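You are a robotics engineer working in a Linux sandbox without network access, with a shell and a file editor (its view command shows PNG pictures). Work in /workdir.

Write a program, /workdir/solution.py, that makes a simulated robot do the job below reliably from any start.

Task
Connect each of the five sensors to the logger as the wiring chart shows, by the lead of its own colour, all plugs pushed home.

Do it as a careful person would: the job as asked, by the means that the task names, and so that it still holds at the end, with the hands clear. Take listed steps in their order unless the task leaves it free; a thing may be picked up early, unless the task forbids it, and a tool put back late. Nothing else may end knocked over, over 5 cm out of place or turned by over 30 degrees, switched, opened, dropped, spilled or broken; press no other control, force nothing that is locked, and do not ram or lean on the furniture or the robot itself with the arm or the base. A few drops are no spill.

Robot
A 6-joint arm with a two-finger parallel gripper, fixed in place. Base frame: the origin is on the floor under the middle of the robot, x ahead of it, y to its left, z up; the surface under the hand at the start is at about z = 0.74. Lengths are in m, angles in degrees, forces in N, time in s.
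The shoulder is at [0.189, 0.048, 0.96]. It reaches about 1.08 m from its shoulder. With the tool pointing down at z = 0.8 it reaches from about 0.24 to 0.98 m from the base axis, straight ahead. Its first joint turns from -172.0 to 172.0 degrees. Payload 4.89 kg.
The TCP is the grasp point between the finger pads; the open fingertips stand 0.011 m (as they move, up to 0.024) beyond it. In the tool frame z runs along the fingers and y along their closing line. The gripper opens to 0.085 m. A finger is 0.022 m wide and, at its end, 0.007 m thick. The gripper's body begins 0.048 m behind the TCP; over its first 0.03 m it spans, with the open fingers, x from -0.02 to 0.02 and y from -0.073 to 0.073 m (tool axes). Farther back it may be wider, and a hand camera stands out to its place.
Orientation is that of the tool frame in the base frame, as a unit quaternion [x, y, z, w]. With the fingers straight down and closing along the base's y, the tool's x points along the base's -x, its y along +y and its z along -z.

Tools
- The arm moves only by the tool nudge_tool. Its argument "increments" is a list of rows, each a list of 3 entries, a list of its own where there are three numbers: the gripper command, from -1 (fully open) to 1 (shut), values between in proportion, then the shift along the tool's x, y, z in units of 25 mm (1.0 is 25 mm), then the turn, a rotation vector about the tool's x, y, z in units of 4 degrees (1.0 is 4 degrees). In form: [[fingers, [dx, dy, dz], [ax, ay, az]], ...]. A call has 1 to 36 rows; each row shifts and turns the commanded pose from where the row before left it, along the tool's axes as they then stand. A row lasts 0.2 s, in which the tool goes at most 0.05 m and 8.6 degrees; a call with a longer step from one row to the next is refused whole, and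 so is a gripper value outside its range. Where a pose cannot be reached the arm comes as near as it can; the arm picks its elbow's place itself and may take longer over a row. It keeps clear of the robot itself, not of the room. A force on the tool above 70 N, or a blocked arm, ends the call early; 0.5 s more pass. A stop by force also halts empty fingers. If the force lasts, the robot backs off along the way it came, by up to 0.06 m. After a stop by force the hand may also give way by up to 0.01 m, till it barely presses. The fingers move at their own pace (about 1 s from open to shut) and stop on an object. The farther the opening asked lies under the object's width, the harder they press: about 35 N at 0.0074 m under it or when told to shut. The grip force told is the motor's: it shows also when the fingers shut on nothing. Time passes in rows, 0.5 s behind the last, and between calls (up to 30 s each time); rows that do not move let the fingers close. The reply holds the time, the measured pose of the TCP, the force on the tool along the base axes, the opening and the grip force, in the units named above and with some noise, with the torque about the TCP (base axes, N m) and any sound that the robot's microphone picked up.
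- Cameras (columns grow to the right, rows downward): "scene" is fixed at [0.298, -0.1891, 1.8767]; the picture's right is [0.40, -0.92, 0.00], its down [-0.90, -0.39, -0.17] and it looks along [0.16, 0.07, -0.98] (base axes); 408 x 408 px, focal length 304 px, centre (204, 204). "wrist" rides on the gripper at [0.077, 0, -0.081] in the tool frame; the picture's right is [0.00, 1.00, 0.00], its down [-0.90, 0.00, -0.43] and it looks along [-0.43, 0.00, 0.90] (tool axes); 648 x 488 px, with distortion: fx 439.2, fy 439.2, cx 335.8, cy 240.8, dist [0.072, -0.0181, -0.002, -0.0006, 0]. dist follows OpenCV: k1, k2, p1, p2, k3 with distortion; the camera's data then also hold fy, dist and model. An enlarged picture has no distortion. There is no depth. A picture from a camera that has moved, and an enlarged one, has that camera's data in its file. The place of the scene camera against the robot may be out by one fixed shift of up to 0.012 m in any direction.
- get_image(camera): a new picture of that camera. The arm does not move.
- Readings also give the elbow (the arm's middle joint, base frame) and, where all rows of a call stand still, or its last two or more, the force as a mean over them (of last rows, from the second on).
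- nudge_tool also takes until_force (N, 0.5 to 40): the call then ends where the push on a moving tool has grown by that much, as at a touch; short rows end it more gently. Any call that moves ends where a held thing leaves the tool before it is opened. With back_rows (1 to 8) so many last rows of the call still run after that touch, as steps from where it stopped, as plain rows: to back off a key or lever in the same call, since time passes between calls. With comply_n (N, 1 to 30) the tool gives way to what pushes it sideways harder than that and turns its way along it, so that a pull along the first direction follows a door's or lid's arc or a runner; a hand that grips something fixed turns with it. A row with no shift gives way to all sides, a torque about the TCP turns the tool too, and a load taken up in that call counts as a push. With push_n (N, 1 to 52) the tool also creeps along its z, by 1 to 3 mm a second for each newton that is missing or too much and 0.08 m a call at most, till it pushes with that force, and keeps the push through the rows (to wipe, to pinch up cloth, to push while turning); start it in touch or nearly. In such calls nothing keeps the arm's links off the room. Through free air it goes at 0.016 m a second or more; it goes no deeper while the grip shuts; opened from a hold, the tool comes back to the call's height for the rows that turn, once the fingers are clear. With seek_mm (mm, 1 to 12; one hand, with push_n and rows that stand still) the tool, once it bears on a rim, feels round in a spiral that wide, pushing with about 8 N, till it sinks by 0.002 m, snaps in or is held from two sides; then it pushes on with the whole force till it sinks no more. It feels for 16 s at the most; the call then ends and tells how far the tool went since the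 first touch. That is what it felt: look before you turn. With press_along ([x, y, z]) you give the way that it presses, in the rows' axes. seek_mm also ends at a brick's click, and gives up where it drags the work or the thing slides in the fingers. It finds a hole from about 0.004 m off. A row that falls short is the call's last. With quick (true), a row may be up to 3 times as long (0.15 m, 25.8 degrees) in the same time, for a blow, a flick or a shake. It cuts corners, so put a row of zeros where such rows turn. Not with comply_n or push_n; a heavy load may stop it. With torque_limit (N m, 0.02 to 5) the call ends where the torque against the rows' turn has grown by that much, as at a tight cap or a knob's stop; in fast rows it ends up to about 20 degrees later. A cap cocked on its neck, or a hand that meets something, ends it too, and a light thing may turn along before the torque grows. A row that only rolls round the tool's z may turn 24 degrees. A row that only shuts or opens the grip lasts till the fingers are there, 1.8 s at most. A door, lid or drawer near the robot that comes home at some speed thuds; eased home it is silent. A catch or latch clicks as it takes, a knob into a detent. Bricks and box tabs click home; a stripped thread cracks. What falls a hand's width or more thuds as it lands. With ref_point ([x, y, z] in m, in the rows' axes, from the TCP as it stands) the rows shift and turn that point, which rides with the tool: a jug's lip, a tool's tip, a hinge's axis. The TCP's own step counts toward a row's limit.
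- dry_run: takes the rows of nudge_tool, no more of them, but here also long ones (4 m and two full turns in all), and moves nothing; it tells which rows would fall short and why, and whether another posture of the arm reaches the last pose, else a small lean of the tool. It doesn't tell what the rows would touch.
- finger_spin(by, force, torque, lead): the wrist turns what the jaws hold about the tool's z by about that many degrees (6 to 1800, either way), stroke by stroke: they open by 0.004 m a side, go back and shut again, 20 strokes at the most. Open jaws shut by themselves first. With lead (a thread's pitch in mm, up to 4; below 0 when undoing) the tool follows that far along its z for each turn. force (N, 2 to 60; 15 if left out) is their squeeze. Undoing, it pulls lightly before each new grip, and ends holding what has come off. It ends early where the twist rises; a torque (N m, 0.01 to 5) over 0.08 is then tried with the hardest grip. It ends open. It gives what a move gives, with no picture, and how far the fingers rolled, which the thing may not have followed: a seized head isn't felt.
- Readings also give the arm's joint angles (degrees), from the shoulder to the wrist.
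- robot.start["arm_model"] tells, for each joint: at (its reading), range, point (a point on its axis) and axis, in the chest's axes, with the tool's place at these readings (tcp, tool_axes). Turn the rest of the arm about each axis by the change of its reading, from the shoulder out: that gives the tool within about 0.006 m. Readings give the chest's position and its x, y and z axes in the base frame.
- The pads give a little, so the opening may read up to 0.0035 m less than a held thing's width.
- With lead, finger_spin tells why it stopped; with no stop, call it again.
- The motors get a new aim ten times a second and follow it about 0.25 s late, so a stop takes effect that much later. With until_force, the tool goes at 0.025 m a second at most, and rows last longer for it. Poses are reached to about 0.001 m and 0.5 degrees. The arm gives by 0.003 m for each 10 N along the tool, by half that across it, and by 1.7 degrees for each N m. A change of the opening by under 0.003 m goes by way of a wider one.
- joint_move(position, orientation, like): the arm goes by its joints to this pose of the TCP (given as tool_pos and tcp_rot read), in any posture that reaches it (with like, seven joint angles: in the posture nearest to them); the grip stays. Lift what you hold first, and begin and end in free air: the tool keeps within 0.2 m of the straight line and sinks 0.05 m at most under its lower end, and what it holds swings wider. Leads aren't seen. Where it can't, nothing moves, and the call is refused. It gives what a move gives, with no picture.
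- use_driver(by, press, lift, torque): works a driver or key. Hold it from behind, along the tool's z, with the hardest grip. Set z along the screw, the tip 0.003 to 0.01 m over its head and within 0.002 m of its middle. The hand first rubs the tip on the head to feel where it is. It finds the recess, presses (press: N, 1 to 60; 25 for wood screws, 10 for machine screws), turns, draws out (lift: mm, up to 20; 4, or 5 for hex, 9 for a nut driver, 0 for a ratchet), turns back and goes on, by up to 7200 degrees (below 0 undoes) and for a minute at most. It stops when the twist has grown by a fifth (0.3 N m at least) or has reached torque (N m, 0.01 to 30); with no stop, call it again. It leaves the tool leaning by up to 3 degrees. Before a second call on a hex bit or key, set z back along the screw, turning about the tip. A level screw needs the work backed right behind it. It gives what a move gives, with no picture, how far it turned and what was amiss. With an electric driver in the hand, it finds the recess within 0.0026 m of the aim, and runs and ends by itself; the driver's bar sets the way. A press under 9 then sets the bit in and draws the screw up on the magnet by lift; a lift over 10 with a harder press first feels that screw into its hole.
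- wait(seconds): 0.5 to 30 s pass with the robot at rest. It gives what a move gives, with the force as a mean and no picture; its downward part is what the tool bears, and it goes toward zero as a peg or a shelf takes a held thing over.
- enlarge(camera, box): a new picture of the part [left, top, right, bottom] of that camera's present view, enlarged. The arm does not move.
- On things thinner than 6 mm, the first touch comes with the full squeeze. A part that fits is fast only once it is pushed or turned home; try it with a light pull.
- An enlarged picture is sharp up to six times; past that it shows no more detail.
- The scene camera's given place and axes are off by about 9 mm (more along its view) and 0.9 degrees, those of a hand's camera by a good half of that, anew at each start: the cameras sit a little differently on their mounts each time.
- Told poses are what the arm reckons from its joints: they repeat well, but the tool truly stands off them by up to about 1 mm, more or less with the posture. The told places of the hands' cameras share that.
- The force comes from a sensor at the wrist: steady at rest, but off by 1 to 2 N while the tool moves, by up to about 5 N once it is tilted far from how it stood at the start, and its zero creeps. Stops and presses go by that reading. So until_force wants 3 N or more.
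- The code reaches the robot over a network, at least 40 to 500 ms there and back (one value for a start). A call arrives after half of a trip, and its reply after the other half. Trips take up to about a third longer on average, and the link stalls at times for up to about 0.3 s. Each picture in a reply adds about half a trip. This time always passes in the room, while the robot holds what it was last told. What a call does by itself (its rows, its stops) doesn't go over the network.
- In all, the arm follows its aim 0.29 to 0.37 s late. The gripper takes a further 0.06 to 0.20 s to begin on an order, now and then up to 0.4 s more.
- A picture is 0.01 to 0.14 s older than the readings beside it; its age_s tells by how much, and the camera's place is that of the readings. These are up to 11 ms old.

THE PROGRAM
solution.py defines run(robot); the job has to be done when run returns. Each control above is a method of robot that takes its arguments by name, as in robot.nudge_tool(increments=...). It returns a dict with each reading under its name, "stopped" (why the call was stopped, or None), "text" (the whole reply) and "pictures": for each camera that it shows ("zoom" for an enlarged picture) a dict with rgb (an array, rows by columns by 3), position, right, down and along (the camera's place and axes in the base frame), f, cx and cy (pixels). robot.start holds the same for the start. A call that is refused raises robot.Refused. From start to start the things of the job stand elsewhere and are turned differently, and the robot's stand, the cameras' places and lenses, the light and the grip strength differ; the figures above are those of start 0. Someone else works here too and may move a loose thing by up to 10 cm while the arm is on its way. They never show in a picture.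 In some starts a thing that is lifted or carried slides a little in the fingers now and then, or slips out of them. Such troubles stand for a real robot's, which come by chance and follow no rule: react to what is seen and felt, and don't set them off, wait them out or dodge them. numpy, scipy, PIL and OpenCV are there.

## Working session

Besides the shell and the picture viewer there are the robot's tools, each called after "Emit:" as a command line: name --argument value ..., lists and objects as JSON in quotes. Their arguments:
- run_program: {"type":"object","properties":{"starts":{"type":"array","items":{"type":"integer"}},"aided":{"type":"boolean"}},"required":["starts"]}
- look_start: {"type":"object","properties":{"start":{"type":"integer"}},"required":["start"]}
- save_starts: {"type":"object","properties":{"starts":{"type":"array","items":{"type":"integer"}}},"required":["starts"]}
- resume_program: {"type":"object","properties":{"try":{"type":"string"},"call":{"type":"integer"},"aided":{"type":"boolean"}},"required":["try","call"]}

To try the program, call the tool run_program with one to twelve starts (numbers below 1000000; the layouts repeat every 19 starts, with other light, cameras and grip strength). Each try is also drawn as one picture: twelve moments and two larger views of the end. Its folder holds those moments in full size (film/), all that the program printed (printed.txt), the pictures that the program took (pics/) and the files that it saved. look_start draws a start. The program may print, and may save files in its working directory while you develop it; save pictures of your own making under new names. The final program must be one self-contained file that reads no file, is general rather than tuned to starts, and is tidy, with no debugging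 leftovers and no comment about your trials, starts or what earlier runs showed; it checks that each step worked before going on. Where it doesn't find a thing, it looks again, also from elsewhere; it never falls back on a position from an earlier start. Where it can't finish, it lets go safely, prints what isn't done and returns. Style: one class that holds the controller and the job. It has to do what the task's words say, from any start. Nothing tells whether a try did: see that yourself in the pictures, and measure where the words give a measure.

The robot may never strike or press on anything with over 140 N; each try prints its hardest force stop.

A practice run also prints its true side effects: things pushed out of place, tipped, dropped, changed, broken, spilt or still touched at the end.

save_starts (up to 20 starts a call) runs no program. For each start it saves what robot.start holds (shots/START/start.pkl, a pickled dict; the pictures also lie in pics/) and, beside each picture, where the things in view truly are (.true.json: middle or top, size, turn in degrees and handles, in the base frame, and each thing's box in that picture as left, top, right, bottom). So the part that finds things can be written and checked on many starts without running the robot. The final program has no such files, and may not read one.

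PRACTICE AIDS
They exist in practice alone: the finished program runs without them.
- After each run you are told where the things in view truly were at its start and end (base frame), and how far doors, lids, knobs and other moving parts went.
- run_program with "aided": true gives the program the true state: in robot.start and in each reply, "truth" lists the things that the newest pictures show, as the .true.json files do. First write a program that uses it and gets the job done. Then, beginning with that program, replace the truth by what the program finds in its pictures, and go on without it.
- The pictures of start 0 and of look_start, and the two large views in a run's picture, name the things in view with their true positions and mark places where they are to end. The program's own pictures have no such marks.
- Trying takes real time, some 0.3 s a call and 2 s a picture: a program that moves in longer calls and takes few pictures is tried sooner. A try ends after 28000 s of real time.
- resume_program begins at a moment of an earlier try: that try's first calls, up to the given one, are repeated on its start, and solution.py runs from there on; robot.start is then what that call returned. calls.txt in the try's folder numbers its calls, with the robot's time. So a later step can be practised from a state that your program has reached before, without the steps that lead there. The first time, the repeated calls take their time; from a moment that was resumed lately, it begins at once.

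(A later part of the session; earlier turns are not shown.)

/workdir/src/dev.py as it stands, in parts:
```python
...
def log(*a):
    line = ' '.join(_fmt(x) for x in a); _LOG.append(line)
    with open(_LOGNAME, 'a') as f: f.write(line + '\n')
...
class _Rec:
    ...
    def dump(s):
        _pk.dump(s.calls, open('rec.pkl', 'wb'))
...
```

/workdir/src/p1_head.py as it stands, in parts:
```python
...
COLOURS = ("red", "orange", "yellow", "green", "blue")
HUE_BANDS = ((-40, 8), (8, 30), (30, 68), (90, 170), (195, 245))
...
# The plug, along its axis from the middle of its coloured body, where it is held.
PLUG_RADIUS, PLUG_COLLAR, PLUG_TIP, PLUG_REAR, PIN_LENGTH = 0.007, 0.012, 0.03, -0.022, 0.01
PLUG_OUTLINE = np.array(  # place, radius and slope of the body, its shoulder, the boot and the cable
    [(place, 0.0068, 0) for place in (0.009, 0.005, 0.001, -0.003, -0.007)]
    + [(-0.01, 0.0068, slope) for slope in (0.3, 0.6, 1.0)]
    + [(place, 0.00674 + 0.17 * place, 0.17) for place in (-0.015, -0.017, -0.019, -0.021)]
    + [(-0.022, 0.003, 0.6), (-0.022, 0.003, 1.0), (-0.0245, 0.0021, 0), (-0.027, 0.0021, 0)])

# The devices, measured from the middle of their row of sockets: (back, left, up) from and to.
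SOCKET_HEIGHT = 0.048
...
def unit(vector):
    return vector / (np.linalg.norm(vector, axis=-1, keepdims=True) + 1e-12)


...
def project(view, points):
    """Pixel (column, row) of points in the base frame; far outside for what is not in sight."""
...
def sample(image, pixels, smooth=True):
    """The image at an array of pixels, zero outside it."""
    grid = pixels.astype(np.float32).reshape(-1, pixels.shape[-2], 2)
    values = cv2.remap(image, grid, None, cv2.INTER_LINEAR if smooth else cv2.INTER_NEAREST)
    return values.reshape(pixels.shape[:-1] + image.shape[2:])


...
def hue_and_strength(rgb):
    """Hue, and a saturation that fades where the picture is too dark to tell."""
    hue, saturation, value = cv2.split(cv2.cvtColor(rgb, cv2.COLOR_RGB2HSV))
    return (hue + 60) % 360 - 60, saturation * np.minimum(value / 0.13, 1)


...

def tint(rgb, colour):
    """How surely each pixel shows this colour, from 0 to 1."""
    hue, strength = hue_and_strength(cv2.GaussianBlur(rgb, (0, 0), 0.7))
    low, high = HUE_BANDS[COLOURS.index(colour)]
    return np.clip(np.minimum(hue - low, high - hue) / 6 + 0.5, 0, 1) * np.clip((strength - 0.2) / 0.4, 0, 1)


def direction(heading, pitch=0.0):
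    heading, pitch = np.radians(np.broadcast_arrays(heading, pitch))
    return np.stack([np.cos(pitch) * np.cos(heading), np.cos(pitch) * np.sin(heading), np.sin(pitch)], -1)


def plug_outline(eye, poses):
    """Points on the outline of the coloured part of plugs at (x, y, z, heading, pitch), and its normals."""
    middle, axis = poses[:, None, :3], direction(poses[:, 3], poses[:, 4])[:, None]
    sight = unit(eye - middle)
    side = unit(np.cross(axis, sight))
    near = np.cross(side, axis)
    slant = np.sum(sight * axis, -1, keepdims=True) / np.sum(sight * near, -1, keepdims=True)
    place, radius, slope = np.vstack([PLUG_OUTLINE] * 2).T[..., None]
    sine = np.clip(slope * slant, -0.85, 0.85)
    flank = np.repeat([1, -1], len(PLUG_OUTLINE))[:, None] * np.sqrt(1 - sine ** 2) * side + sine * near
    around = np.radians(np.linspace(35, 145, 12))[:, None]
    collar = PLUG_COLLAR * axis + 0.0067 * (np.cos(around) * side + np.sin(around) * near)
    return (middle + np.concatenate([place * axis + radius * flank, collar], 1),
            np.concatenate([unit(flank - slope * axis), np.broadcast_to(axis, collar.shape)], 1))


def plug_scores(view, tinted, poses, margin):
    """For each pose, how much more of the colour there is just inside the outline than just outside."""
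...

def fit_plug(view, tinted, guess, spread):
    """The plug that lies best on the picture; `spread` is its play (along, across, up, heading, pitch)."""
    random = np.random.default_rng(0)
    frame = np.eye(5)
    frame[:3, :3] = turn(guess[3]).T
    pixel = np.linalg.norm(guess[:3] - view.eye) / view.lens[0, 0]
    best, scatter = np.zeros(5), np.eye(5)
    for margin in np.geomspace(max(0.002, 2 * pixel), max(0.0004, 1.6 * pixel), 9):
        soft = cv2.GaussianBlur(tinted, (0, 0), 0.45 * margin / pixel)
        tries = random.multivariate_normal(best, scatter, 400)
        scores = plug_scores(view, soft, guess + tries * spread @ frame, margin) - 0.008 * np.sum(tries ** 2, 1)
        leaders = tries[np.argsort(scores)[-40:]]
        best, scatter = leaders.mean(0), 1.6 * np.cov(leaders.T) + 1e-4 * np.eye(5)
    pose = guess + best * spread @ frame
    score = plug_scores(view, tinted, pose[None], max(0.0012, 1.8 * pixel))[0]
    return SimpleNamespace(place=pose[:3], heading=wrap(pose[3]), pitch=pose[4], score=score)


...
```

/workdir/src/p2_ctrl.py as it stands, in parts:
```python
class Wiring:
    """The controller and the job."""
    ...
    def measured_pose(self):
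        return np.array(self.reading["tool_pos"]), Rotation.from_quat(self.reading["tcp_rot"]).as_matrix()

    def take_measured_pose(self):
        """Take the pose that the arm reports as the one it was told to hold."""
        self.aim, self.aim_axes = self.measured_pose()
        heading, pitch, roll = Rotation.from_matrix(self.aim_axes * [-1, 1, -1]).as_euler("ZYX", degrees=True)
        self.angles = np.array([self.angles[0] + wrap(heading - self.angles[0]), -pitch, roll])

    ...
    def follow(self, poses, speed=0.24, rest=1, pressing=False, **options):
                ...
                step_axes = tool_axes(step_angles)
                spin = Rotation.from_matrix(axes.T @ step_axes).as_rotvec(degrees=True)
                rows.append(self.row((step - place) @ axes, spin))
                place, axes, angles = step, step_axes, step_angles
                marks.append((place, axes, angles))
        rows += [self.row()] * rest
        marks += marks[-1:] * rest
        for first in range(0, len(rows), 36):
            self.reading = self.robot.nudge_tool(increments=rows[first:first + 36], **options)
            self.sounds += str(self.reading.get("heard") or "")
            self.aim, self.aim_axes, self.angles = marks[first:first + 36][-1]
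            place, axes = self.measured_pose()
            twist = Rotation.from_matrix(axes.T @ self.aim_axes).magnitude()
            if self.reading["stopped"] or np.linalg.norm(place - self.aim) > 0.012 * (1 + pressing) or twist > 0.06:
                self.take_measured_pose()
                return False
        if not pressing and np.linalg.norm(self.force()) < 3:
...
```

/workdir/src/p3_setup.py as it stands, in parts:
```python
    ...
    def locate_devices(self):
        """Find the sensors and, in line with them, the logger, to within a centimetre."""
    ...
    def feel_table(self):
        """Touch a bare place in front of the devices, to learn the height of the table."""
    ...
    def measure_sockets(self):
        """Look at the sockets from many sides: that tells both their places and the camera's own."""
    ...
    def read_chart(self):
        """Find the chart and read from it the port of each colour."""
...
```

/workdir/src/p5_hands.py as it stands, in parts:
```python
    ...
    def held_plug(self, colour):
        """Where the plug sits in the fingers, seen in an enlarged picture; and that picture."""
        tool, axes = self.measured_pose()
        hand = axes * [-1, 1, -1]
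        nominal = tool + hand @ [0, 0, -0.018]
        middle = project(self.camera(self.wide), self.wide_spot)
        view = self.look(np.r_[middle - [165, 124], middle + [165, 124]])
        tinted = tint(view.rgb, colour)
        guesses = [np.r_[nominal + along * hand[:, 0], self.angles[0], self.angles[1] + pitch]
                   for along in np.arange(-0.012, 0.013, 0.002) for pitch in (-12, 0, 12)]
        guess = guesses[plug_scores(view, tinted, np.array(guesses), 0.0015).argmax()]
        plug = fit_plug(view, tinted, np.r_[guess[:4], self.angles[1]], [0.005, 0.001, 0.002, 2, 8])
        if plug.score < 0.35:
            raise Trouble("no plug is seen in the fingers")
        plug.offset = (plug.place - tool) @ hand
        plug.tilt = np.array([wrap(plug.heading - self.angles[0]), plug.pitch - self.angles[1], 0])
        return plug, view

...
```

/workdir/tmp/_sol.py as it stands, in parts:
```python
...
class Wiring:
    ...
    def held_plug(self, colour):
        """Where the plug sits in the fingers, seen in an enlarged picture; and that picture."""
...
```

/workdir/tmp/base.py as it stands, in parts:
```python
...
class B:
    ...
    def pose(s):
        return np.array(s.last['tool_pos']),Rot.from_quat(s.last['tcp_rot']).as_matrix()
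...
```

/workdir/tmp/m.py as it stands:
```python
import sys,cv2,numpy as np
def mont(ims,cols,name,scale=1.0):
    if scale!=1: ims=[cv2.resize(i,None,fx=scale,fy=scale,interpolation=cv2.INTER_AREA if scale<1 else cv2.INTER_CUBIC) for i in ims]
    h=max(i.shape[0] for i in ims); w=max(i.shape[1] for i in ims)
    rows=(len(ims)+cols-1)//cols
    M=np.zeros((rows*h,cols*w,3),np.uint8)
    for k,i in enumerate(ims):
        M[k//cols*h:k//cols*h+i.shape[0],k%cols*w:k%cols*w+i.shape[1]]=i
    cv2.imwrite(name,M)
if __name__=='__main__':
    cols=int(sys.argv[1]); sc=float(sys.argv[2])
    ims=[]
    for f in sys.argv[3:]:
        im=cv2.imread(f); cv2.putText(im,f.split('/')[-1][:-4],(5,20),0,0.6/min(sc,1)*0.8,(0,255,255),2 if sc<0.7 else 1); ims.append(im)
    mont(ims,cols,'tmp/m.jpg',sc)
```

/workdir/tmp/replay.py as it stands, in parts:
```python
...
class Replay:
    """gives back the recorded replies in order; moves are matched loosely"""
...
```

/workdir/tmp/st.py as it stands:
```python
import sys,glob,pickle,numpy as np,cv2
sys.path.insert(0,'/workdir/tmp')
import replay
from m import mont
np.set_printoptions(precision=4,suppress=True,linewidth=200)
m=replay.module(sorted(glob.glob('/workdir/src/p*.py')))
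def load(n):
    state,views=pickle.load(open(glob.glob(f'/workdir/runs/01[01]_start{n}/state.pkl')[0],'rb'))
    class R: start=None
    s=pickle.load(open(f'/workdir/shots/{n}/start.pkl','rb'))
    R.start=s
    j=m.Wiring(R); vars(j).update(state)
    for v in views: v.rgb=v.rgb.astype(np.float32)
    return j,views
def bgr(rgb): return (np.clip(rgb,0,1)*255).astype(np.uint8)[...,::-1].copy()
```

View /workdir/runs/012_start13/film.png

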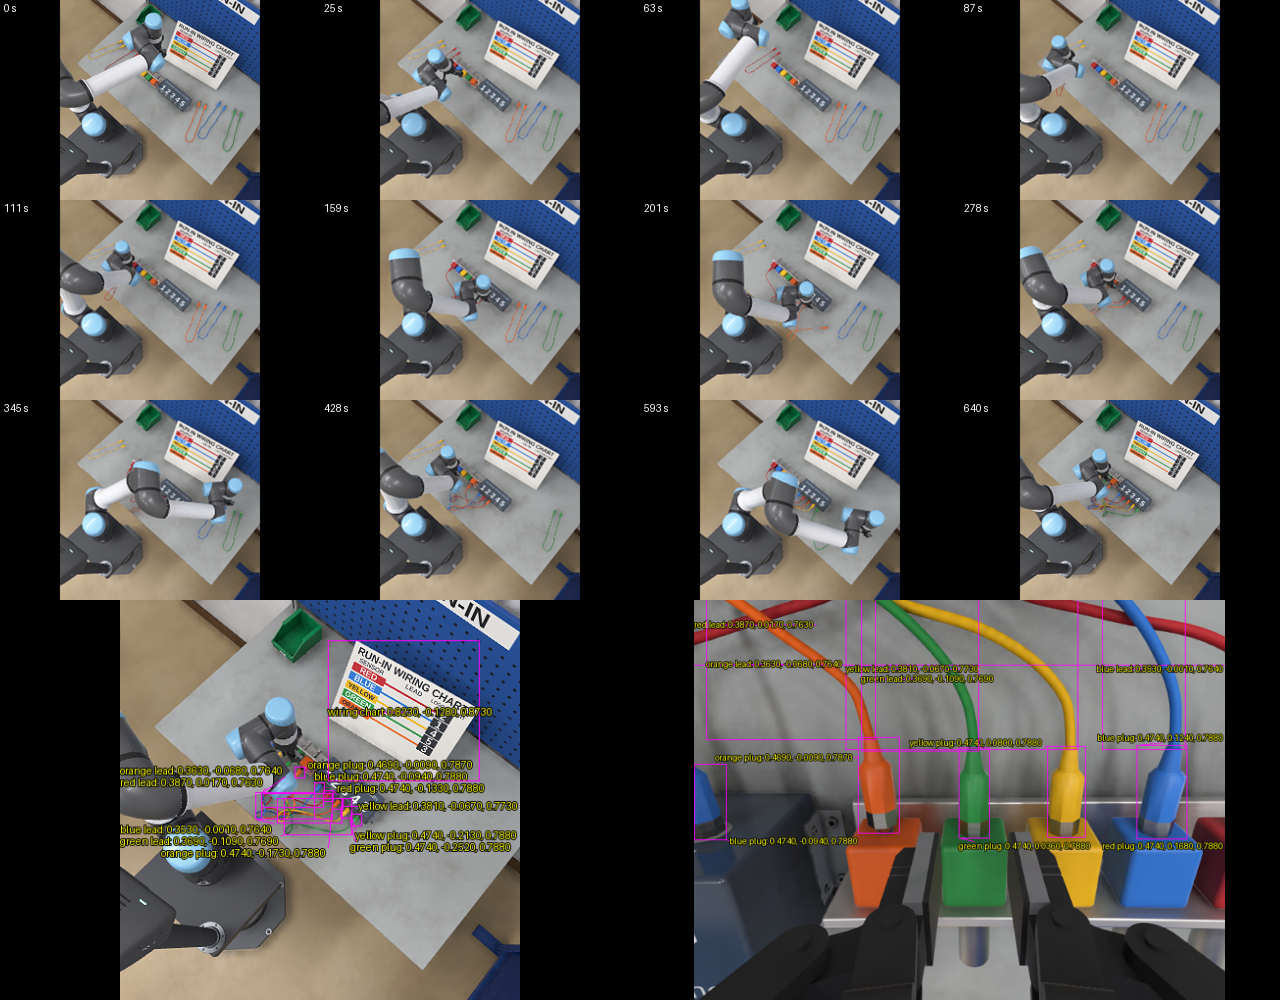

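```bash
cd /workdir && f() { sed -n "$1" runs/012_start13/log.txt | grep -v "held_plug\|enlarge\|> insert" | sed -e 's/nudge_tool//; s/op 0.01[0-9]* 3[0-9.]*//' | cut -c1-130; }; f 75,98p; echo; f 217,239p; echo; f 288,303p; grep -n "heard.*pop" runs/012_start13/log.txt | cut -c1-150
```

```text
    #54  2  t 93.2 [0.4428 0.1679 0.8068] F [ 0.  -0.1  0.2] op 0.0137 26.9 
    #56  3  t 95.3 [0.4497 0.1684 0.8056] F [0.1  0.14 0.  ] op 0.0137 26.6 
< line_up [red, {place=[0.4892 0.1679 0.7877] heading=0.1471}] = [0.4581 0.1681 0.8056] (0.1s)
    #57  6  t 97.6 [0.462  0.168  0.8057] F [-3.   -1.65  1.92] op 0.0137 27.2 
    #58  5  t 99.5 [0.4701 0.1678 0.8064] F [-11.6   -1.22   5.88] op 0.0137 26.5 heard: snap
    #59  3  t 101.2 [0.4701 0.1679 0.8064] F [-16.35  -1.58   7.32] op 0.0137 26.9 
    #60  4  t 103 [0.4699 0.1678 0.8061] F [ 2.5  -0.34  1.66] op 0.0137 26.8 
    #61  9  t 105.8 [0.4429 0.1683 0.8057] F [ 0.76 -0.09  0.24] op 0.0137 26.7 heard: pop
< insert  = False (0.1s)
    #62  2  t 107.1 [0.4429 0.1683 0.8057] F [0.75 0.04 0.33] op 0.0137 26.6 
    #64  3  t 109.3 [0.4502 0.1677 0.8055] F [0.28 0.15 0.18] op 0.0137 26.6 
< line_up [red, {place=[0.4892 0.1679 0.7877] heading=0.1471}] = [0.458  0.1682 0.8058] (0.1s)
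    #65  6  t 111.5 [0.4622 0.168  0.8061] F [-2.32 -0.67  1.68] op 0.0137 27 
    #66  5  t 113.5 [0.4697 0.1679 0.8061] F [-8.97 -0.85  2.29] op 0.0137 26.7 heard: snap
    #67  3  t 115.1 [0.4699 0.1679 0.8062] F [-14.79  -1.64   3.92] op 0.0137 26.8 
    #68  4  t 116.9 [0.4697 0.1679 0.8059] F [ 3.31 -0.22 -1.21] op 0.0137 27.3 
    #69  3  t 118.5 [0.4698 0.1679 0.806 ] F [-2.41 -2.01  1.21] op 0.0137 26.5 
< insert  = True (0.1s)

    #143  2  t 245.7 [ 0.4439 -0.0083  0.8067] F [0.4 0.1 0.4] op 0.014 26.4 
    #144  2  t 247.1 [ 0.4439 -0.0083  0.8067] F [0.7 0.1 0.4] op 0.0137 26.6 
    #146  3  t 249.2 [ 0.4505 -0.0082  0.8048] F [0.16 0.06 0.24] op 0.0137 26.3 
< line_up [orange, {place=[ 0.4896 -0.0079  0.7885] heading=0.1471}] = [ 0.4588 -0.008   0.8045] (0.1s)
    #147  6  t 251.4 [ 0.4626 -0.008   0.8052] F [-3.79 -0.08  2.75] op 0.0137 27 
    #148  5  t 253.4 [ 0.4698 -0.0081  0.8054] F [-13.11   0.1    5.99] op 0.0137 27.3 heard: snap
    #149  4  t 255.2 [ 0.4695 -0.0081  0.8051] F [2.51 0.64 1.95] op 0.0137 27 
    #150  9  t 258 [ 0.443  -0.0085  0.8047] F [0.6  0.12 0.2 ] op 0.0137 26.8 heard: pop
< insert  = False (0.1s)
    #151  2  t 259.4 [ 0.443  -0.0085  0.8047] F [0.48 0.28 0.09] op 0.0137 26.7 
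    #153  4  t 261.8 [ 0.4509 -0.008   0.8038] F [ 0.22 -0.01  0.26] op 0.0137 26.5 
< line_up [orange, {place=[ 0.4896 -0.0079  0.7885] heading=0.1471}] = [ 0.459  -0.0081  0.8038] (0.1s)
    #154  6  t 264 [ 0.4628 -0.0079  0.8047] F [-4.25 -0.77  3.54] op 0.0137 26.5 
    #155  5  t 265.9 [ 0.4695 -0.0079  0.8049] F [-14.19  -1.39   6.83] op 0.0137 26.7 heard: snap
    #156  4  t 267.7 [ 0.4692 -0.0079  0.8046] F [2.54 0.84 2.28] op 0.0137 26.7 
    #157  9  t 270.5 [ 0.4431 -0.008   0.8043] F [0.35 0.35 0.26] op 0.0137 26.5 heard: pop
< insert  = False (0.1s)

    #184  2  t 318.9 [ 0.4429 -0.0082  0.8065] F [-0.3  0.3  0.6] op 0.0137 27.1 
    #186  3  t 321.1 [ 0.4496 -0.0083  0.8071] F [-0.03  0.22  0.38] op 0.0137 27 
< line_up [orange, {place=[ 0.4896 -0.0079  0.7885] heading=0.1471}] = [ 0.4573 -0.0085  0.8069] (0.1s)
    #187  6  t 323.2 [ 0.4622 -0.0086  0.8075] F [0.21 0.18 0.2 ] op 0.0137 26.3 
    #188  5  t 325.2 [ 0.4672 -0.0082  0.808 ] F [-16.86   1.32   5.01] op 0.0137 26.5 
    #189  3  t 326.8 [ 0.4677 -0.0081  0.808 ] F [-20.53   0.3    5.04] op 0.0137 26.5 
    #190  3  t 328.4 [ 0.4683 -0.008   0.8077] F [-25.45   0.41   8.66] op 0.0137 26.8 
    #191  5  t 330.4 [ 0.4679 -0.0081  0.8074] F [ 5.24  1.99 -2.16] op 0.0137 26.8 
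    #192  3  t 332 [ 0.4679 -0.0082  0.8076] F [-1.82  2.46  0.79] op 0.0137 26.5 
< insert  = True (0.1s)
    #193  1  t 333.6 [ 0.4687 -0.009   0.8073] F [-0.75  0.92  0.55] op 0.0235 0.1 
    #194  3  t 335.2 [ 0.4691 -0.0081  0.8605] F [ 0.2 -0.2  0.1] op 0.0235 0.1 
< let_go [] = None (0.0s)
> connect_one_end [blue] 
85:    #61 nudge_tool 9  t 105.8 [0.4429 0.1683 0.8057] F [ 0.76 -0.09  0.24] op 0.0137 26.7 heard: pop
227:    #150 nudge_tool 9  t 258 [ 0.443  -0.0085  0.8047] F [0.6  0.12 0.2 ] op 0.0137 26.8 heard: pop
238:    #157 nudge_tool 9  t 270.5 [ 0.4431 -0.008   0.8043] F [0.35 0.35 0.26] op 0.0137 26.5 heard: pop
249:    #164 nudge_tool 9  t 283.1 [ 0.4439 -0.0082  0.8039] F [0.95 0.22 0.15] op 0.0137 26.8 heard: pop
```

```bash
cd /workdir && cat > tmp/inh.py <<'E'
from st import *
import os
def job_of(run):
    r=replay.Replay('/workdir/runs/'+run); j=m.Wiring(r)
    f='/workdir/runs/'+run+'/state.pkl'
    if os.path.exists(f): vars(j).update(pickle.load(open(f,'rb'))[0])
    else:
        j.locate_devices(); j.feel_table(); j.measure_sockets(); j.ports=j.read_chart()
        pickle.dump(({k:v for k,v in vars(j).items() if k not in('robot','reading','wide')},[]),open(f,'wb'))
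    return j,r
def at(j,r,k):
    """put the job at the state just before call k"""
    r.k=k-1; i=k-1
    while 'tool_pos' not in r.calls[i][2]: i-=1
    j.reading=r.calls[i][2]; j.take_measured_pose()
def things(rep):
    T=rep.get('truth') or []
    return T['things'] if isinstance(T,dict) else T
def draw(v,p,col=(255,0,255),im=None):
    if im is None: im=bgr(np.clip(v.rgb,0,1)**0.75)
    pts,_=m.plug_outline(v.eye,np.r_[p.place,p.heading,p.pitch][None])
    for q in m.project(v,pts[0]): cv2.circle(im,(int(q[0]*16),int(q[1]*16)),24,col,-1,cv2.LINE_AA,4)
    return im
if __name__=='__main__':
  ims=[]
  for run in sys.argv[1:]:
    j,r=job_of(run); E=[]
    for k,(name,kw,rep) in enumerate(r.calls):
        if name!='enlarge': continue
        at(j,r,k); tool,ax=j.measured_pose(); hand=ax*[-1,1,-1]
        pl=[t for t in things(rep) if t['name'].endswith('plug') and np.linalg.norm(np.array(t['centre'])-tool)<0.032]
        if not pl: continue
        t=pl[0]
        try: p,v=j.held_plug(t['name'].split()[0])
        except m.Trouble as e: print(run,k,e); continue
        c=np.array(t['centre']); true=(c-tool)@hand
        mid=p.offset+0.004*m.direction(*p.tilt[:2])
        e=np.r_[(mid-true)*1000,abs(p.pitch)-(90-t['tilt']),p.tilt[1]]
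        E.append(e)
        if abs(e[0])>2.2 or abs(e[2])>1.8 or abs(e[3])>4.5 or p.score<0.8:
            print(run,k,t['name'],'true',(true*1000).round(1),t['tilt'],t['foot_top_z'],'err',e.round(1),round(p.score,2)); ims.append(draw(v,p)[:,170:480])
    print(run,len(E),'mean',np.median(E,0).round(2),'sd',np.std(E,0).round(2))
  if ims: mont(ims[:10],5,'m.jpg')
E
cd tmp && python3 inh.py 012_start13 012_start0
```

```text
012_start13 82 red plug true [  3.1   0.4 -17.7] 90 [0.78, 0.794] err [ 2.2  0.3 -1.2  3.   3.3] 0.98
012_start13 152 orange plug true [  4.    0.4 -17.7] 91 [0.78, 0.795] err [ 0.7  0.3 -0.1  4.8  3.9] 0.97
012_start13 159 orange plug true [  3.8   0.1 -17.2] 92 [0.779, 0.794] err [ 0.6  0.6 -0.1  5.5  3.3] 0.98
012_start13 179 orange plug true [  1.6   0.1 -14.4] 78 [0.775, 0.805] err [  5.    0.4  -4.7 -11.9   0. ] 0.93
012_start13 185 orange plug true [  2.1   0.2 -14.5] 78 [0.777, 0.807] err [  4.1   0.3  -4.2 -11.5  -0.4] 0.89
012_start13 351 green plug true [  3.6   0.2 -17.6] 90 [0.78, 0.794] err [ 2.   0.2 -2.   3.6  4.1] 0.94
012_start13 363 green plug true [  3.4  -0.4 -18.4] 90 [0.781, 0.796] err [ 2.2  1.  -1.3  3.1  3.3] 0.92
012_start13 25 mean [ 0.93  0.52 -0.39  2.76  2.85] sd [1.09 0.32 1.23 4.06 0.98]
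012_start0 129 red plug true [  2.4  -0.6 -17.2] 90 [0.783, 0.797] err [ 2.4 -0.2 -2.5  2.1  1.8] 0.97
012_start0 148 red plug true [  3.1   0.1 -17.1] 90 [0.779, 0.794] err [ 1.9 -0.7 -2.9  2.3  2.2] 0.98
012_start0 159 red plug true [  2.5   0.3 -17.1] 90 [0.782, 0.795] err [ 2.6 -1.2 -2.6  2.   1.9] 0.97
012_start0 167 red plug true [  3.2   0.5 -17.9] 90 [0.781, 0.795] err [ 1.6 -1.5 -1.9  1.8  1.9] 0.97
012_start0 175 red plug true [  2.7   0.3 -17.9] 90 [0.781, 0.795] err [ 2.3 -1.1 -1.6  1.7  1.8] 0.97
012_start0 210 red plug true [  2.4  -0.5 -17.1] 90 [0.777, 0.797] err [ 2.8 -0.7 -2.4  2.2  2.3] 0.93
012_start0 217 red plug true [  2.4   0.2 -16.9] 90 [0.78, 0.799] err [ 2.3 -0.8 -1.8  1.7  1.7] 0.94
012_start0 244 green plug true [  2.8   0.3 -17.7] 90 [0.779, 0.793] err [ 2.4 -1.1 -2.6  2.3  2.4] 0.98
012_start0 254 green plug true [  2.1   0.3 -18. ] 90 [0.781, 0.796] err [ 3.3 -0.9 -2.7  2.7  2.6] 0.96
012_start0 338 blue plug true [  2.1  -0.1 -18.3] 95 [0.777, 0.795] err [ 1.2 -0.1 -0.6  7.2  2.3] 0.88
012_start0 349 blue plug true [  3.   -0.  -17.7] 93 [0.78, 0.797] err [ 1.1 -0.8 -1.6  5.3  2.2] 0.97
012_start0 504 yellow plug true [  2.7   0.5 -16.4] 97 [0.78, 0.8] err [ 1.4 -1.5 -0.5 13.6  6.7] 0.97
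012_start0 17 mean [ 1.86 -0.84 -1.79  2.12  1.89] sd [0.65 0.5  0.69 2.96 1.16]
```

View /workdir/tmp/m.jpg

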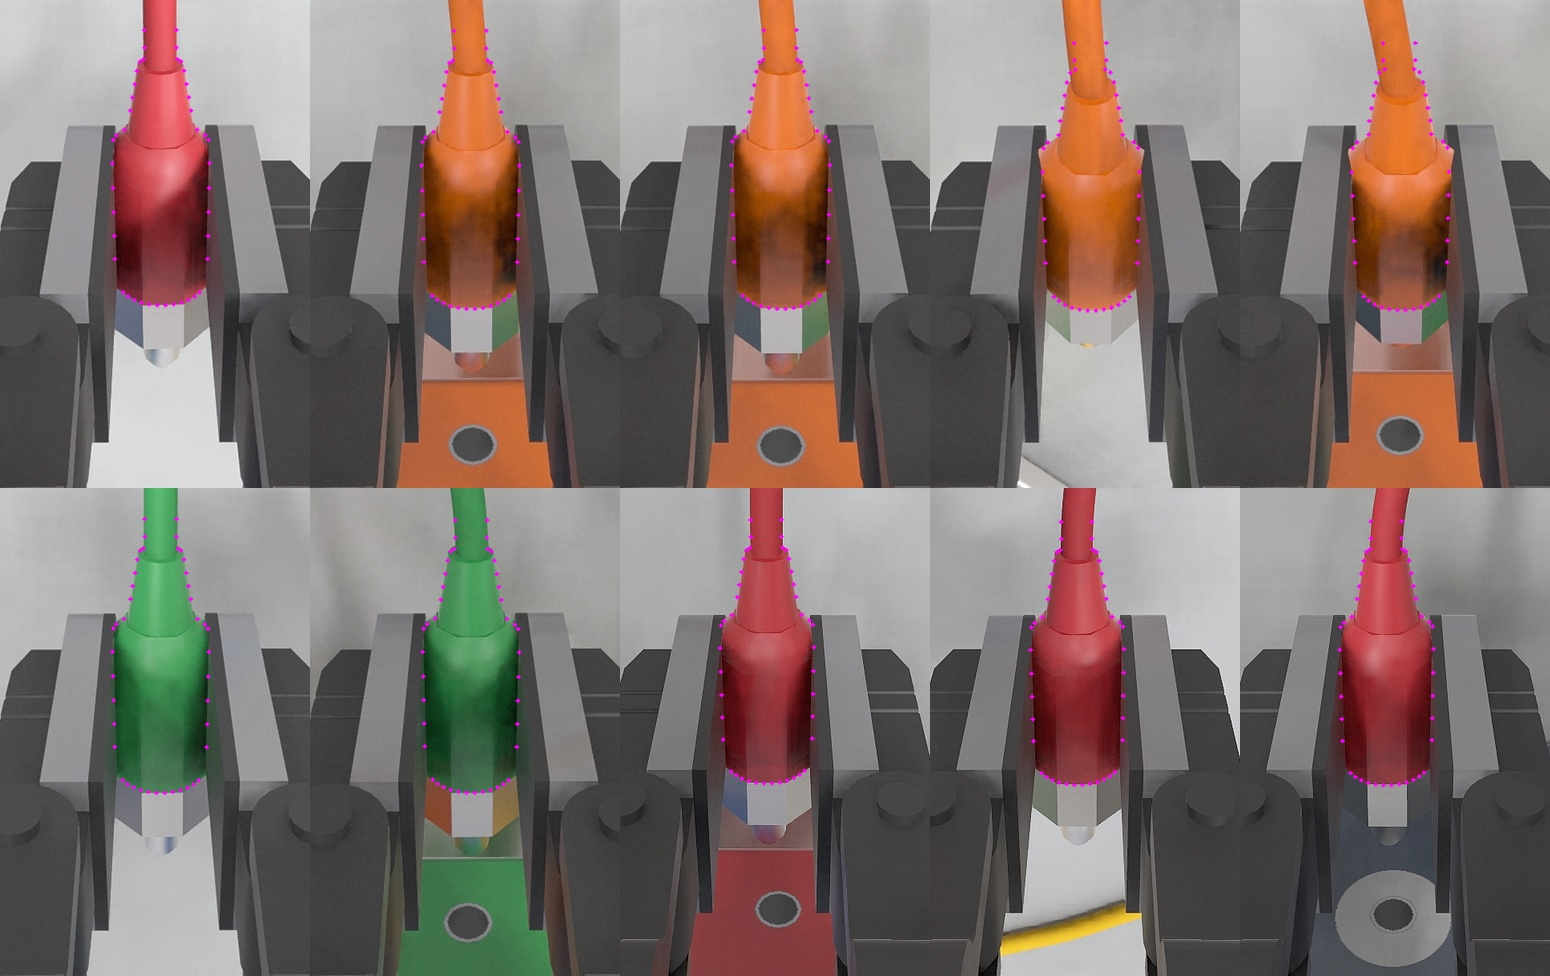

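```bash
cd /workdir && python3 - <<'E'
p='src/p1_head.py'; s=open(p).read()
a=s.index('PLUG_OUTLINE = '); b=s.index('# The devices, measured')
s=s[:a]+'''PLUG_OUTLINE = np.array(  # place, radius and slope of the body, its shoulder, the boot and the cable
    [(place, 0.0066, 0) for place in (0.009, 0.004, -0.001, -0.006)]
    + [(-0.01, 0.0067, slope) for slope in (0.3, 0.5, 0.7, 0.85, 1.0)]
    + [(place, 0.0064 + 0.16 * place, 0.16) for place in (-0.017, -0.019, -0.021)]
    + [(-0.022, 0.0029, 0.5), (-0.022, 0.0029, 0.8), (-0.0245, 0.002, 0), (-0.026, 0.002, 0)])

'''+s[b:]
a=s.index('    best, scatter = np.zeros(5), np.eye(5)'); b=s.index('    pose = guess + best * spread @ frame')
s=s[:a]+'''    best, scatter = np.zeros(5), np.eye(5)
    for margin in np.geomspace(max(0.0012, 2.5 * pixel), max(0.00025, 1.6 * pixel), 12):
        soft = cv2.GaussianBlur(tinted, (0, 0), 0.6 * margin / pixel)
        tries = random.multivariate_normal(best, scatter, 500)
        scores = plug_scores(view, soft, guess + tries * spread @ frame, margin) - 0.004 * np.sum(tries ** 2, 1)
        leaders = tries[np.argsort(scores)[-50:]]
        best, scatter = leaders.mean(0), 2.2 * np.cov(leaders.T) + 1e-4 * np.eye(5)
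'''+s[b:]
s=s.replace("+ 0.0067 * (np.cos(around)","+ 0.0066 * (np.cos(around)")
open(p,'w').write(s)
p='src/p5_hands.py'; s=open(p).read()
s=s.replace("[0.005, 0.001, 0.002, 2, 8])","[0.005, 0.001, 0.003, 2, 12])")
open(p,'w').write(s)
E
cd tmp && python3 inh.py 012_start13 012_start0
```

```text
012_start13 119 orange plug true [  3.5  -0.2 -18.2] 90 [0.781, 0.796] err [-0.   0.7  1.9  0.8  1. ] 0.97
012_start13 179 orange plug true [  1.6   0.1 -14.4] 78 [0.775, 0.805] err [  5.6   0.3  -5.4 -10.7   1.3] 0.93
012_start13 185 orange plug true [  2.1   0.2 -14.5] 78 [0.777, 0.807] err [  4.7   0.4  -4.8 -11.7   0.4] 0.9
012_start13 25 mean [-0.01  0.52  0.88  0.97  0.96] sd [1.5  0.31 1.7  3.52 0.82]
012_start0 129 red plug true [  2.4  -0.6 -17.2] 90 [0.783, 0.797] err [ 2.  -0.2 -1.9  1.9  1.7] 0.97
012_start0 148 red plug true [  3.1   0.1 -17.1] 90 [0.779, 0.794] err [ 1.3 -0.7 -2.2  2.   1.9] 0.98
012_start0 159 red plug true [  2.5   0.3 -17.1] 90 [0.782, 0.795] err [ 2.3 -1.2 -2.   1.9  1.8] 0.97
012_start0 210 red plug true [  2.4  -0.5 -17.1] 90 [0.777, 0.797] err [ 3.7 -0.7 -3.3  6.   6.2] 0.93
012_start0 217 red plug true [  2.4   0.2 -16.9] 90 [0.78, 0.799] err [ 3.  -0.8 -2.5  4.9  4.9] 0.93
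012_start0 225 red plug true [  3.2   0.8 -16.9] 91 [0.778, 0.797] err [ 1.8 -1.4 -2.4  5.4  4.2] 0.94
012_start0 244 green plug true [  2.8   0.3 -17.7] 90 [0.779, 0.793] err [ 1.9 -1.1 -1.9  1.9  2. ] 0.98
012_start0 254 green plug true [  2.1   0.3 -18. ] 90 [0.781, 0.796] err [ 2.9 -0.9 -2.1  2.9  2.8] 0.96
012_start0 338 blue plug true [  2.1  -0.1 -18.3] 95 [0.777, 0.795] err [ 0.7 -0.3  0.   6.8  1.9] 0.89
012_start0 349 blue plug true [  3.   -0.  -17.7] 93 [0.78, 0.797] err [ 0.6 -0.8 -0.9  5.   1.9] 0.97
012_start0 504 yellow plug true [  2.7   0.5 -16.4] 97 [0.78, 0.8] err [ 0.3 -1.4  0.7 11.8  4.9] 0.96
012_start0 17 mean [ 1.57 -0.79 -1.31  1.92  1.91] sd [0.94 0.46 1.03 2.86 1.62]
```

```bash
cd /workdir/tmp && sed -i "s/abs(p.pitch)-(90-t\['tilt'\])/p.pitch-(t['tilt']-90)/" inh.py && cat > t7.py <<'E'
from inh import *
ims=[]
for run,k,c in (('012_start13',179,'orange'),('012_start13',119,'orange'),('012_start0',217,'red')):
    j,r=job_of(run); at(j,r,k); rep=r.calls[k][2]
    tool,ax=j.measured_pose()
    p,v=j.held_plug(c)
    t=[t for t in things(rep) if t['name'].endswith('plug') and np.linalg.norm(np.array(t['centre'])-tool)<0.032][0]
    ti=m.tint(v.rgb,c)
    q=m.SimpleNamespace(heading=t['yaw']+90,pitch=t['tilt']-90); q.place=np.array(t['centre'])-0.004*m.direction(q.heading,q.pitch)
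    q=m.fit_plug(v,ti,np.r_[q.place,q.heading,q.pitch],[0.001,0.001,0.0003,2,0.5])
    for x in (p,q): print([m.plug_scores(v,cv2.GaussianBlur(ti,(0,0),mg*4000),np.r_[x.place,x.heading,x.pitch][None],mg).round(3)[0] for mg in (0.0012,0.0006,0.0003)],x.place-tool,x.pitch)
    im=cv2.cvtColor((ti*200).astype(np.uint8),cv2.COLOR_GRAY2BGR); draw(v,p,(255,0,255),im); draw(v,q,(0,255,0),im)
    ims.append(cv2.resize(im[:380,220:430],None,fx=2.2,fy=2.2))
mont(ims,3,'m.jpg')
E
python3 t7.py
```

```text
[np.float64(0.769), np.float64(0.638), np.float64(0.494)] [ 0.002   0.0026 -0.0199] 1.3467223413096263
[np.float64(0.742), np.float64(0.613), np.float64(0.45)] [-0.0014 -0.0007 -0.0133] -11.338864749994109
[np.float64(0.849), np.float64(0.781), np.float64(0.665)] [-0.0005  0.0005 -0.0164] 0.8440108869442083
[np.float64(0.841), np.float64(0.765), np.float64(0.632)] [ 0.0002  0.0005 -0.0173] 1.074388137282993
[np.float64(0.79), np.float64(0.683), np.float64(0.543)] [ 0.0014 -0.0006 -0.0197] 4.888949231252582
[np.float64(0.794), np.float64(0.683), np.float64(0.519)] [-0.0005 -0.0005 -0.0171] -0.2230763908935331
```

View /workdir/tmp/m.jpg

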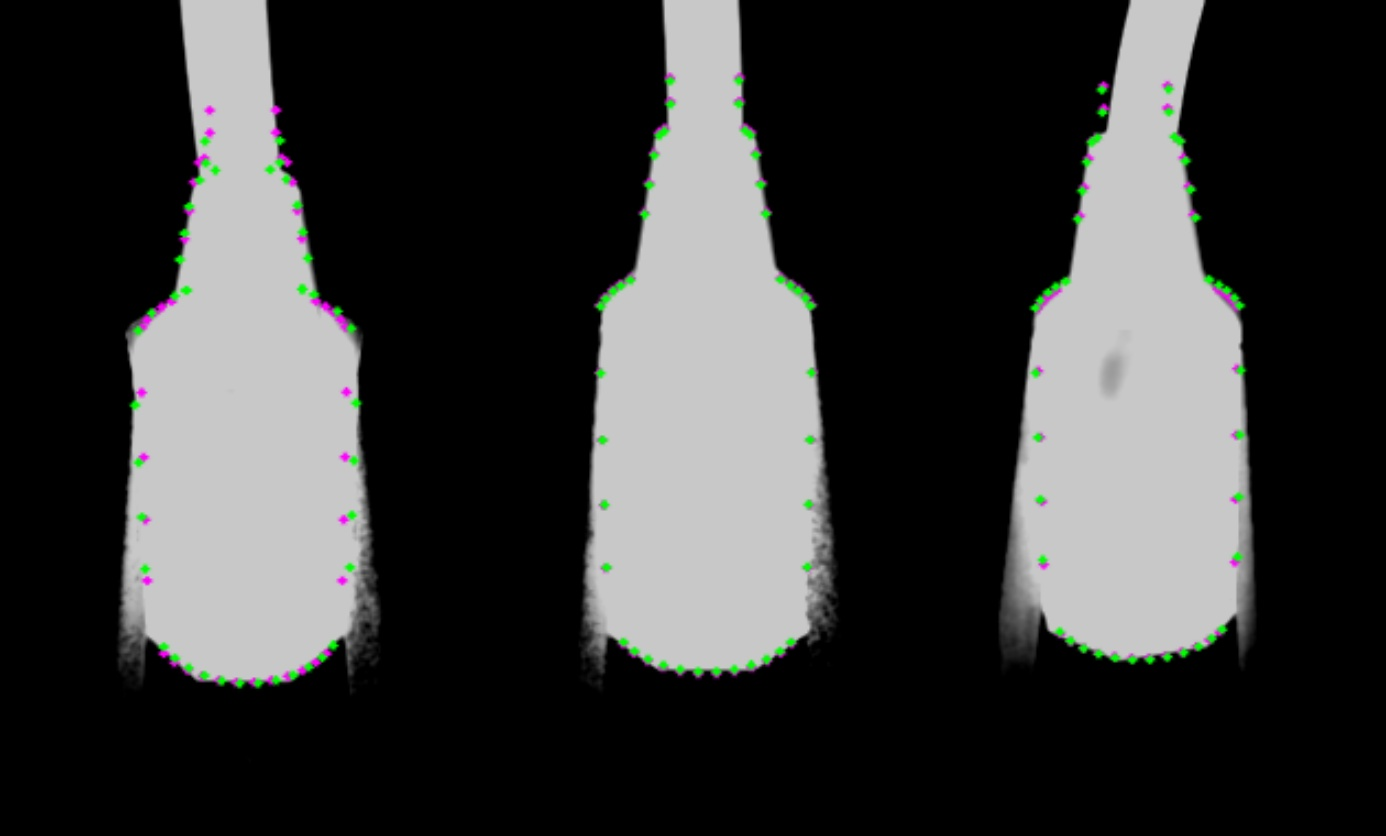

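```bash
cd /workdir && python3 - <<'E'
p='src/p1_head.py'; s=open(p).read()
s=s.replace('''def tint(rgb, colour):
    """How surely each pixel shows this colour, from 0 to 1."""
    hue, strength = hue_and_strength(cv2.GaussianBlur(rgb, (0, 0), 0.7))
    low, high = HUE_BANDS[COLOURS.index(colour)]
    return np.clip(np.minimum(hue - low, high - hue) / 6 + 0.5, 0, 1) * np.clip((strength - 0.2) / 0.4, 0, 1)
''','''def tint(rgb, colour):
    """For each pixel, how surely it shows this colour (0 to 1), then the logarithms of its own."""
    rgb = cv2.GaussianBlur(rgb, (0, 0), 0.7)
    hue, strength = hue_and_strength(rgb)
    low, high = HUE_BANDS[COLOURS.index(colour)]
    sure = np.clip(np.minimum(hue - low, high - hue) / 6 + 0.5, 0, 1) * np.clip((strength - 0.2) / 0.4, 0, 1)
    return np.dstack([sure, np.log(rgb + 0.08)])
''')
a=s.index("    around = np.radians(np.linspace(35, 145, 12))"); b=s.index("def fit_plug")
s=s[:a]+'''    ring = COLLAR_RING[:, :1] * side + COLLAR_RING[:, 1:] * near
    points = [place * axis + radius * flank] + [end * axis + ring for end in PLUG_COLLAR]
    normals = [unit(flank - slope * axis)] + [np.broadcast_to(axis, ring.shape)] * 2
    return middle + np.concatenate(points, 1), np.concatenate(normals, 1)


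def plug_scores(view, tinted, poses, margin):
    """For each pose, how well the colour ends at the outline and how sharp the collar's front edge is."""
    points, normals = plug_outline(view.eye, poses)
    inner, outer = project(view, points - margin * normals), project(view, points + margin * normals)
    seen = sample(view.open, inner, False) * sample(view.open, outer, False)
    change = sample(tinted, inner) - sample(tinted, outer)
    front = len(COLLAR_RING)
    step = np.hstack([change[:, :-front, 0], np.tanh(np.linalg.norm(change[:, -front:, 1:], axis=-1) / 0.4)])
    return np.sum(step * seen, 1) / np.maximum(seen.sum(1), 0.8 * seen.shape[1])


'''+s[b:]
s=s.replace("PLUG_RADIUS, PLUG_COLLAR, PLUG_TIP, PLUG_REAR, PIN_LENGTH = 0.007, 0.012, 0.03, -0.022, 0.01\n",'''PLUG_RADIUS, PLUG_COLLAR, PLUG_TIP, PIN_LENGTH = 0.007, (0.012, 0.02), 0.03, 0.01
COLLAR_RING = np.array([(across, min(0.0065, 0.0092 - abs(across))) for across in np.linspace(-0.0056, 0.0056, 12)])
''')
s=s.replace("(-0.022, 0.0029, 0.8), (-0.0245, 0.002, 0), (-0.026, 0.002, 0)]","(-0.022, 0.0029, 0.8), (-0.025, 0.002, 0)]")
s=s.replace('"""Points on the outline of the coloured part of plugs at (x, y, z, heading, pitch), and its normals."""','"""Points on the outline of plugs at (x, y, z, heading, pitch) and on their collars, with normals."""')
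open(p,'w').write(s)
E
cd tmp && python3 inh.py 012_start13 012_start0
```

```text
012_start13 55 red plug true [  4.2   0.1 -17.8] 90 [0.782, 0.796] err [-0.2  0.6  3.3 35.9 35.7] 0.88
012_start13 179 orange plug true [  1.6   0.1 -14.4] 78 [0.775, 0.805] err [  1.3   0.3  -0.3   1.6 -10.4] 0.8
012_start13 185 orange plug true [  2.1   0.2 -14.5] 78 [0.777, 0.807] err [ 2.9 -0.1 -0.1 51.2 39.3] 0.85
012_start13 276 yellow plug true [  3.3  -0.3 -18.2] 90 [0.781, 0.795] err [ 0.2  0.6  3.5 29.7 29.5] 0.89
012_start13 25 mean [0.16 0.55 0.53 1.16 1.28] sd [ 0.8   0.34  1.09 12.66 11.39]
012_start0 129 red plug true [  2.4  -0.6 -17.2] 90 [0.783, 0.797] err [ 2.1 -0.1 -2.1  1.9  1.7] 0.96
012_start0 148 red plug true [  3.1   0.1 -17.1] 90 [0.779, 0.794] err [ 1.3 -0.7 -2.2  1.5  1.4] 0.93
012_start0 159 red plug true [  2.5   0.3 -17.1] 90 [0.782, 0.795] err [ 2.3 -1.2 -2.2  1.7  1.6] 0.9
012_start0 210 red plug true [  2.4  -0.5 -17.1] 90 [0.777, 0.797] err [ 2.8 -0.4 -2.4  3.   3.1] 0.88
012_start0 217 red plug true [  2.4   0.2 -16.9] 90 [0.78, 0.799] err [ 2.2 -0.6 -1.8  1.9  1.9] 0.89
012_start0 225 red plug true [  3.2   0.8 -16.9] 91 [0.778, 0.797] err [ 1.2 -1.2 -1.9  1.   1.8] 0.88
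012_start0 244 green plug true [  2.8   0.3 -17.7] 90 [0.779, 0.793] err [ 2.  -1.1 -2.2  2.2  2.3] 0.93
012_start0 254 green plug true [  2.1   0.3 -18. ] 90 [0.781, 0.796] err [ 3.1 -0.9 -2.4  3.3  3.2] 0.92
012_start0 349 blue plug true [  3.   -0.  -17.7] 93 [0.78, 0.797] err [ 1.4 -0.8 -1.9  1.7  4.6] 0.95
012_start0 17 mean [ 1.79 -0.79 -1.81  1.54  1.75] sd [0.69 0.44 0.72 0.87 1.78]
```

```bash
cd /workdir && python3 - <<'E'
p='src/p1_head.py'; s=open(p).read()
s=s.replace('''    normals = [unit(flank - slope * axis)] + [np.broadcast_to(axis, ring.shape)] * 2
''','''    normals = [unit(flank - slope * axis)] + [np.broadcast_to(np.cross(sight, side), ring.shape)] * 2
''')
open(p,'w').write(s)
p='src/p5_hands.py'; s=open(p).read()
a=s.index("        guesses = [np.r_[nominal"); b=s.index("        if plug.score < 0.35")
s=s[:a]+'''        guesses = np.array([np.r_[nominal + along * hand[:, 0], self.angles[:2]] for along in np.arange(-12, 13) / 1000])
        guess = guesses[plug_scores(view, tinted, guesses, 0.0015).argmax()]
        fits = [fit_plug(view, tinted, guess + [0, 0, 0, 0, pitch], [0.003, 0.001, 0.003, 2, 6]) for pitch in (-14, 0, 14)]
        plug = max(fits, key=lambda fit: fit.fine - 0.001 * abs(fit.pitch - self.angles[1]))
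'''+s[b:]
open(p,'w').write(s)
p='src/p1_head.py'; s=open(p).read()
s=s.replace("pitch=pose[4], score=score)","pitch=pose[4], score=score, fine=scores.max())")
open(p,'w').write(s)
E
python3 - <<'E'
import numpy as np
a=np.array([1.,0,0]);s=np.array([-0.7,0,0.7]);side=np.cross(a,s);side/=np.linalg.norm(side);print(np.cross(s,side),np.cross(side,a))
E
cd tmp && python3 inh.py 012_start13 012_start0; python3 - <<'E'
import pickle
for r in ('012_start13','012_start0','010_start0','011_start13'):
    s=pickle.load(open(f'/workdir/runs/{r}/state.pkl','rb'))[0]; print(r,(s['mount']*1000).round(1),s['table'],s['devices'][0].middle)
E
grep -B1 -A2 "until_force" ../runs/012_start0/log.txt | head -5 | cut -c1-150
```

```text
[0.7 0.  0.7] [-0.  0.  1.]
012_start13 119 orange plug true [  3.5  -0.2 -18.2] 90 [0.781, 0.796] err [-0.1  0.7  1.9  0.3  0.4] 0.92
012_start13 25 mean [0.08 0.53 0.62 0.83 0.68] sd [0.59 0.33 0.69 0.73 3.38]
012_start0 129 red plug true [  2.4  -0.6 -17.2] 90 [0.783, 0.797] err [ 2.  -0.1 -1.9  1.6  1.4] 0.96
012_start0 148 red plug true [  3.1   0.1 -17.1] 90 [0.779, 0.794] err [ 1.  -0.7 -1.9  0.9  0.8] 0.93
012_start0 159 red plug true [  2.5   0.3 -17.1] 90 [0.782, 0.795] err [ 2.1 -1.2 -2.   1.3  1.1] 0.9
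012_start0 210 red plug true [  2.4  -0.5 -17.1] 90 [0.777, 0.797] err [ 2.6 -0.4 -2.1  2.2  2.3] 0.88
012_start0 244 green plug true [  2.8   0.3 -17.7] 90 [0.779, 0.793] err [ 1.9 -1.1 -2.   1.7  1.9] 0.93
012_start0 254 green plug true [  2.1   0.3 -18. ] 90 [0.781, 0.796] err [ 2.8 -0.9 -2.1  2.6  2.5] 0.92
012_start0 17 mean [ 1.65 -0.8  -1.52  1.08  1.35] sd [0.66 0.44 0.68 0.86 1.61]
012_start13 [-0.8  3.8  0.6  0.8 -6.9  1. ] 0.7404150108821189 [0.48942302 0.08002522 0.78808635]
012_start0 [ 0.9  5.  -3.7  0.1  6.9 -1.5] 0.7402150108821188 [0.53968795 0.02972267 0.78846931]
010_start0 [ 1.6  4.4 -3.8 -2.   3.8 -0.5] 0.740108018349195 [0.53975521 0.02958425 0.78809781]
011_start13 [-1.3  3.5 -0.  -2.7 -5.1 -1. ] 0.7410599925219454 [0.48935488 0.08010012 0.78901197]
    #8 nudge_tool 6  t 10.5 [ 0.4358 -0.0992  0.8101] F [ 0.6  -0.77 -0.02] op 0.03 0 
    #9 nudge_tool 9 {until_force:4} t 13 [ 0.4359 -0.0994  0.7748] F [-0.2 -0.4  0.5] op 0.03 0.1 
    #10 nudge_tool 20 {until_force:4} t 15.5 [ 0.4361 -0.0993  0.7635] F [-0.5  0.2  0.8] op 0.03 0.1 stopped in row 10: the force on the tool changed
    #11 nudge_tool 3  t 16.9 [ 0.4363 -0.0997  0.8435] F [-0.2  0.2  0. ] op 0.03 0 
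< feel_table [] = None (0.1s)
```

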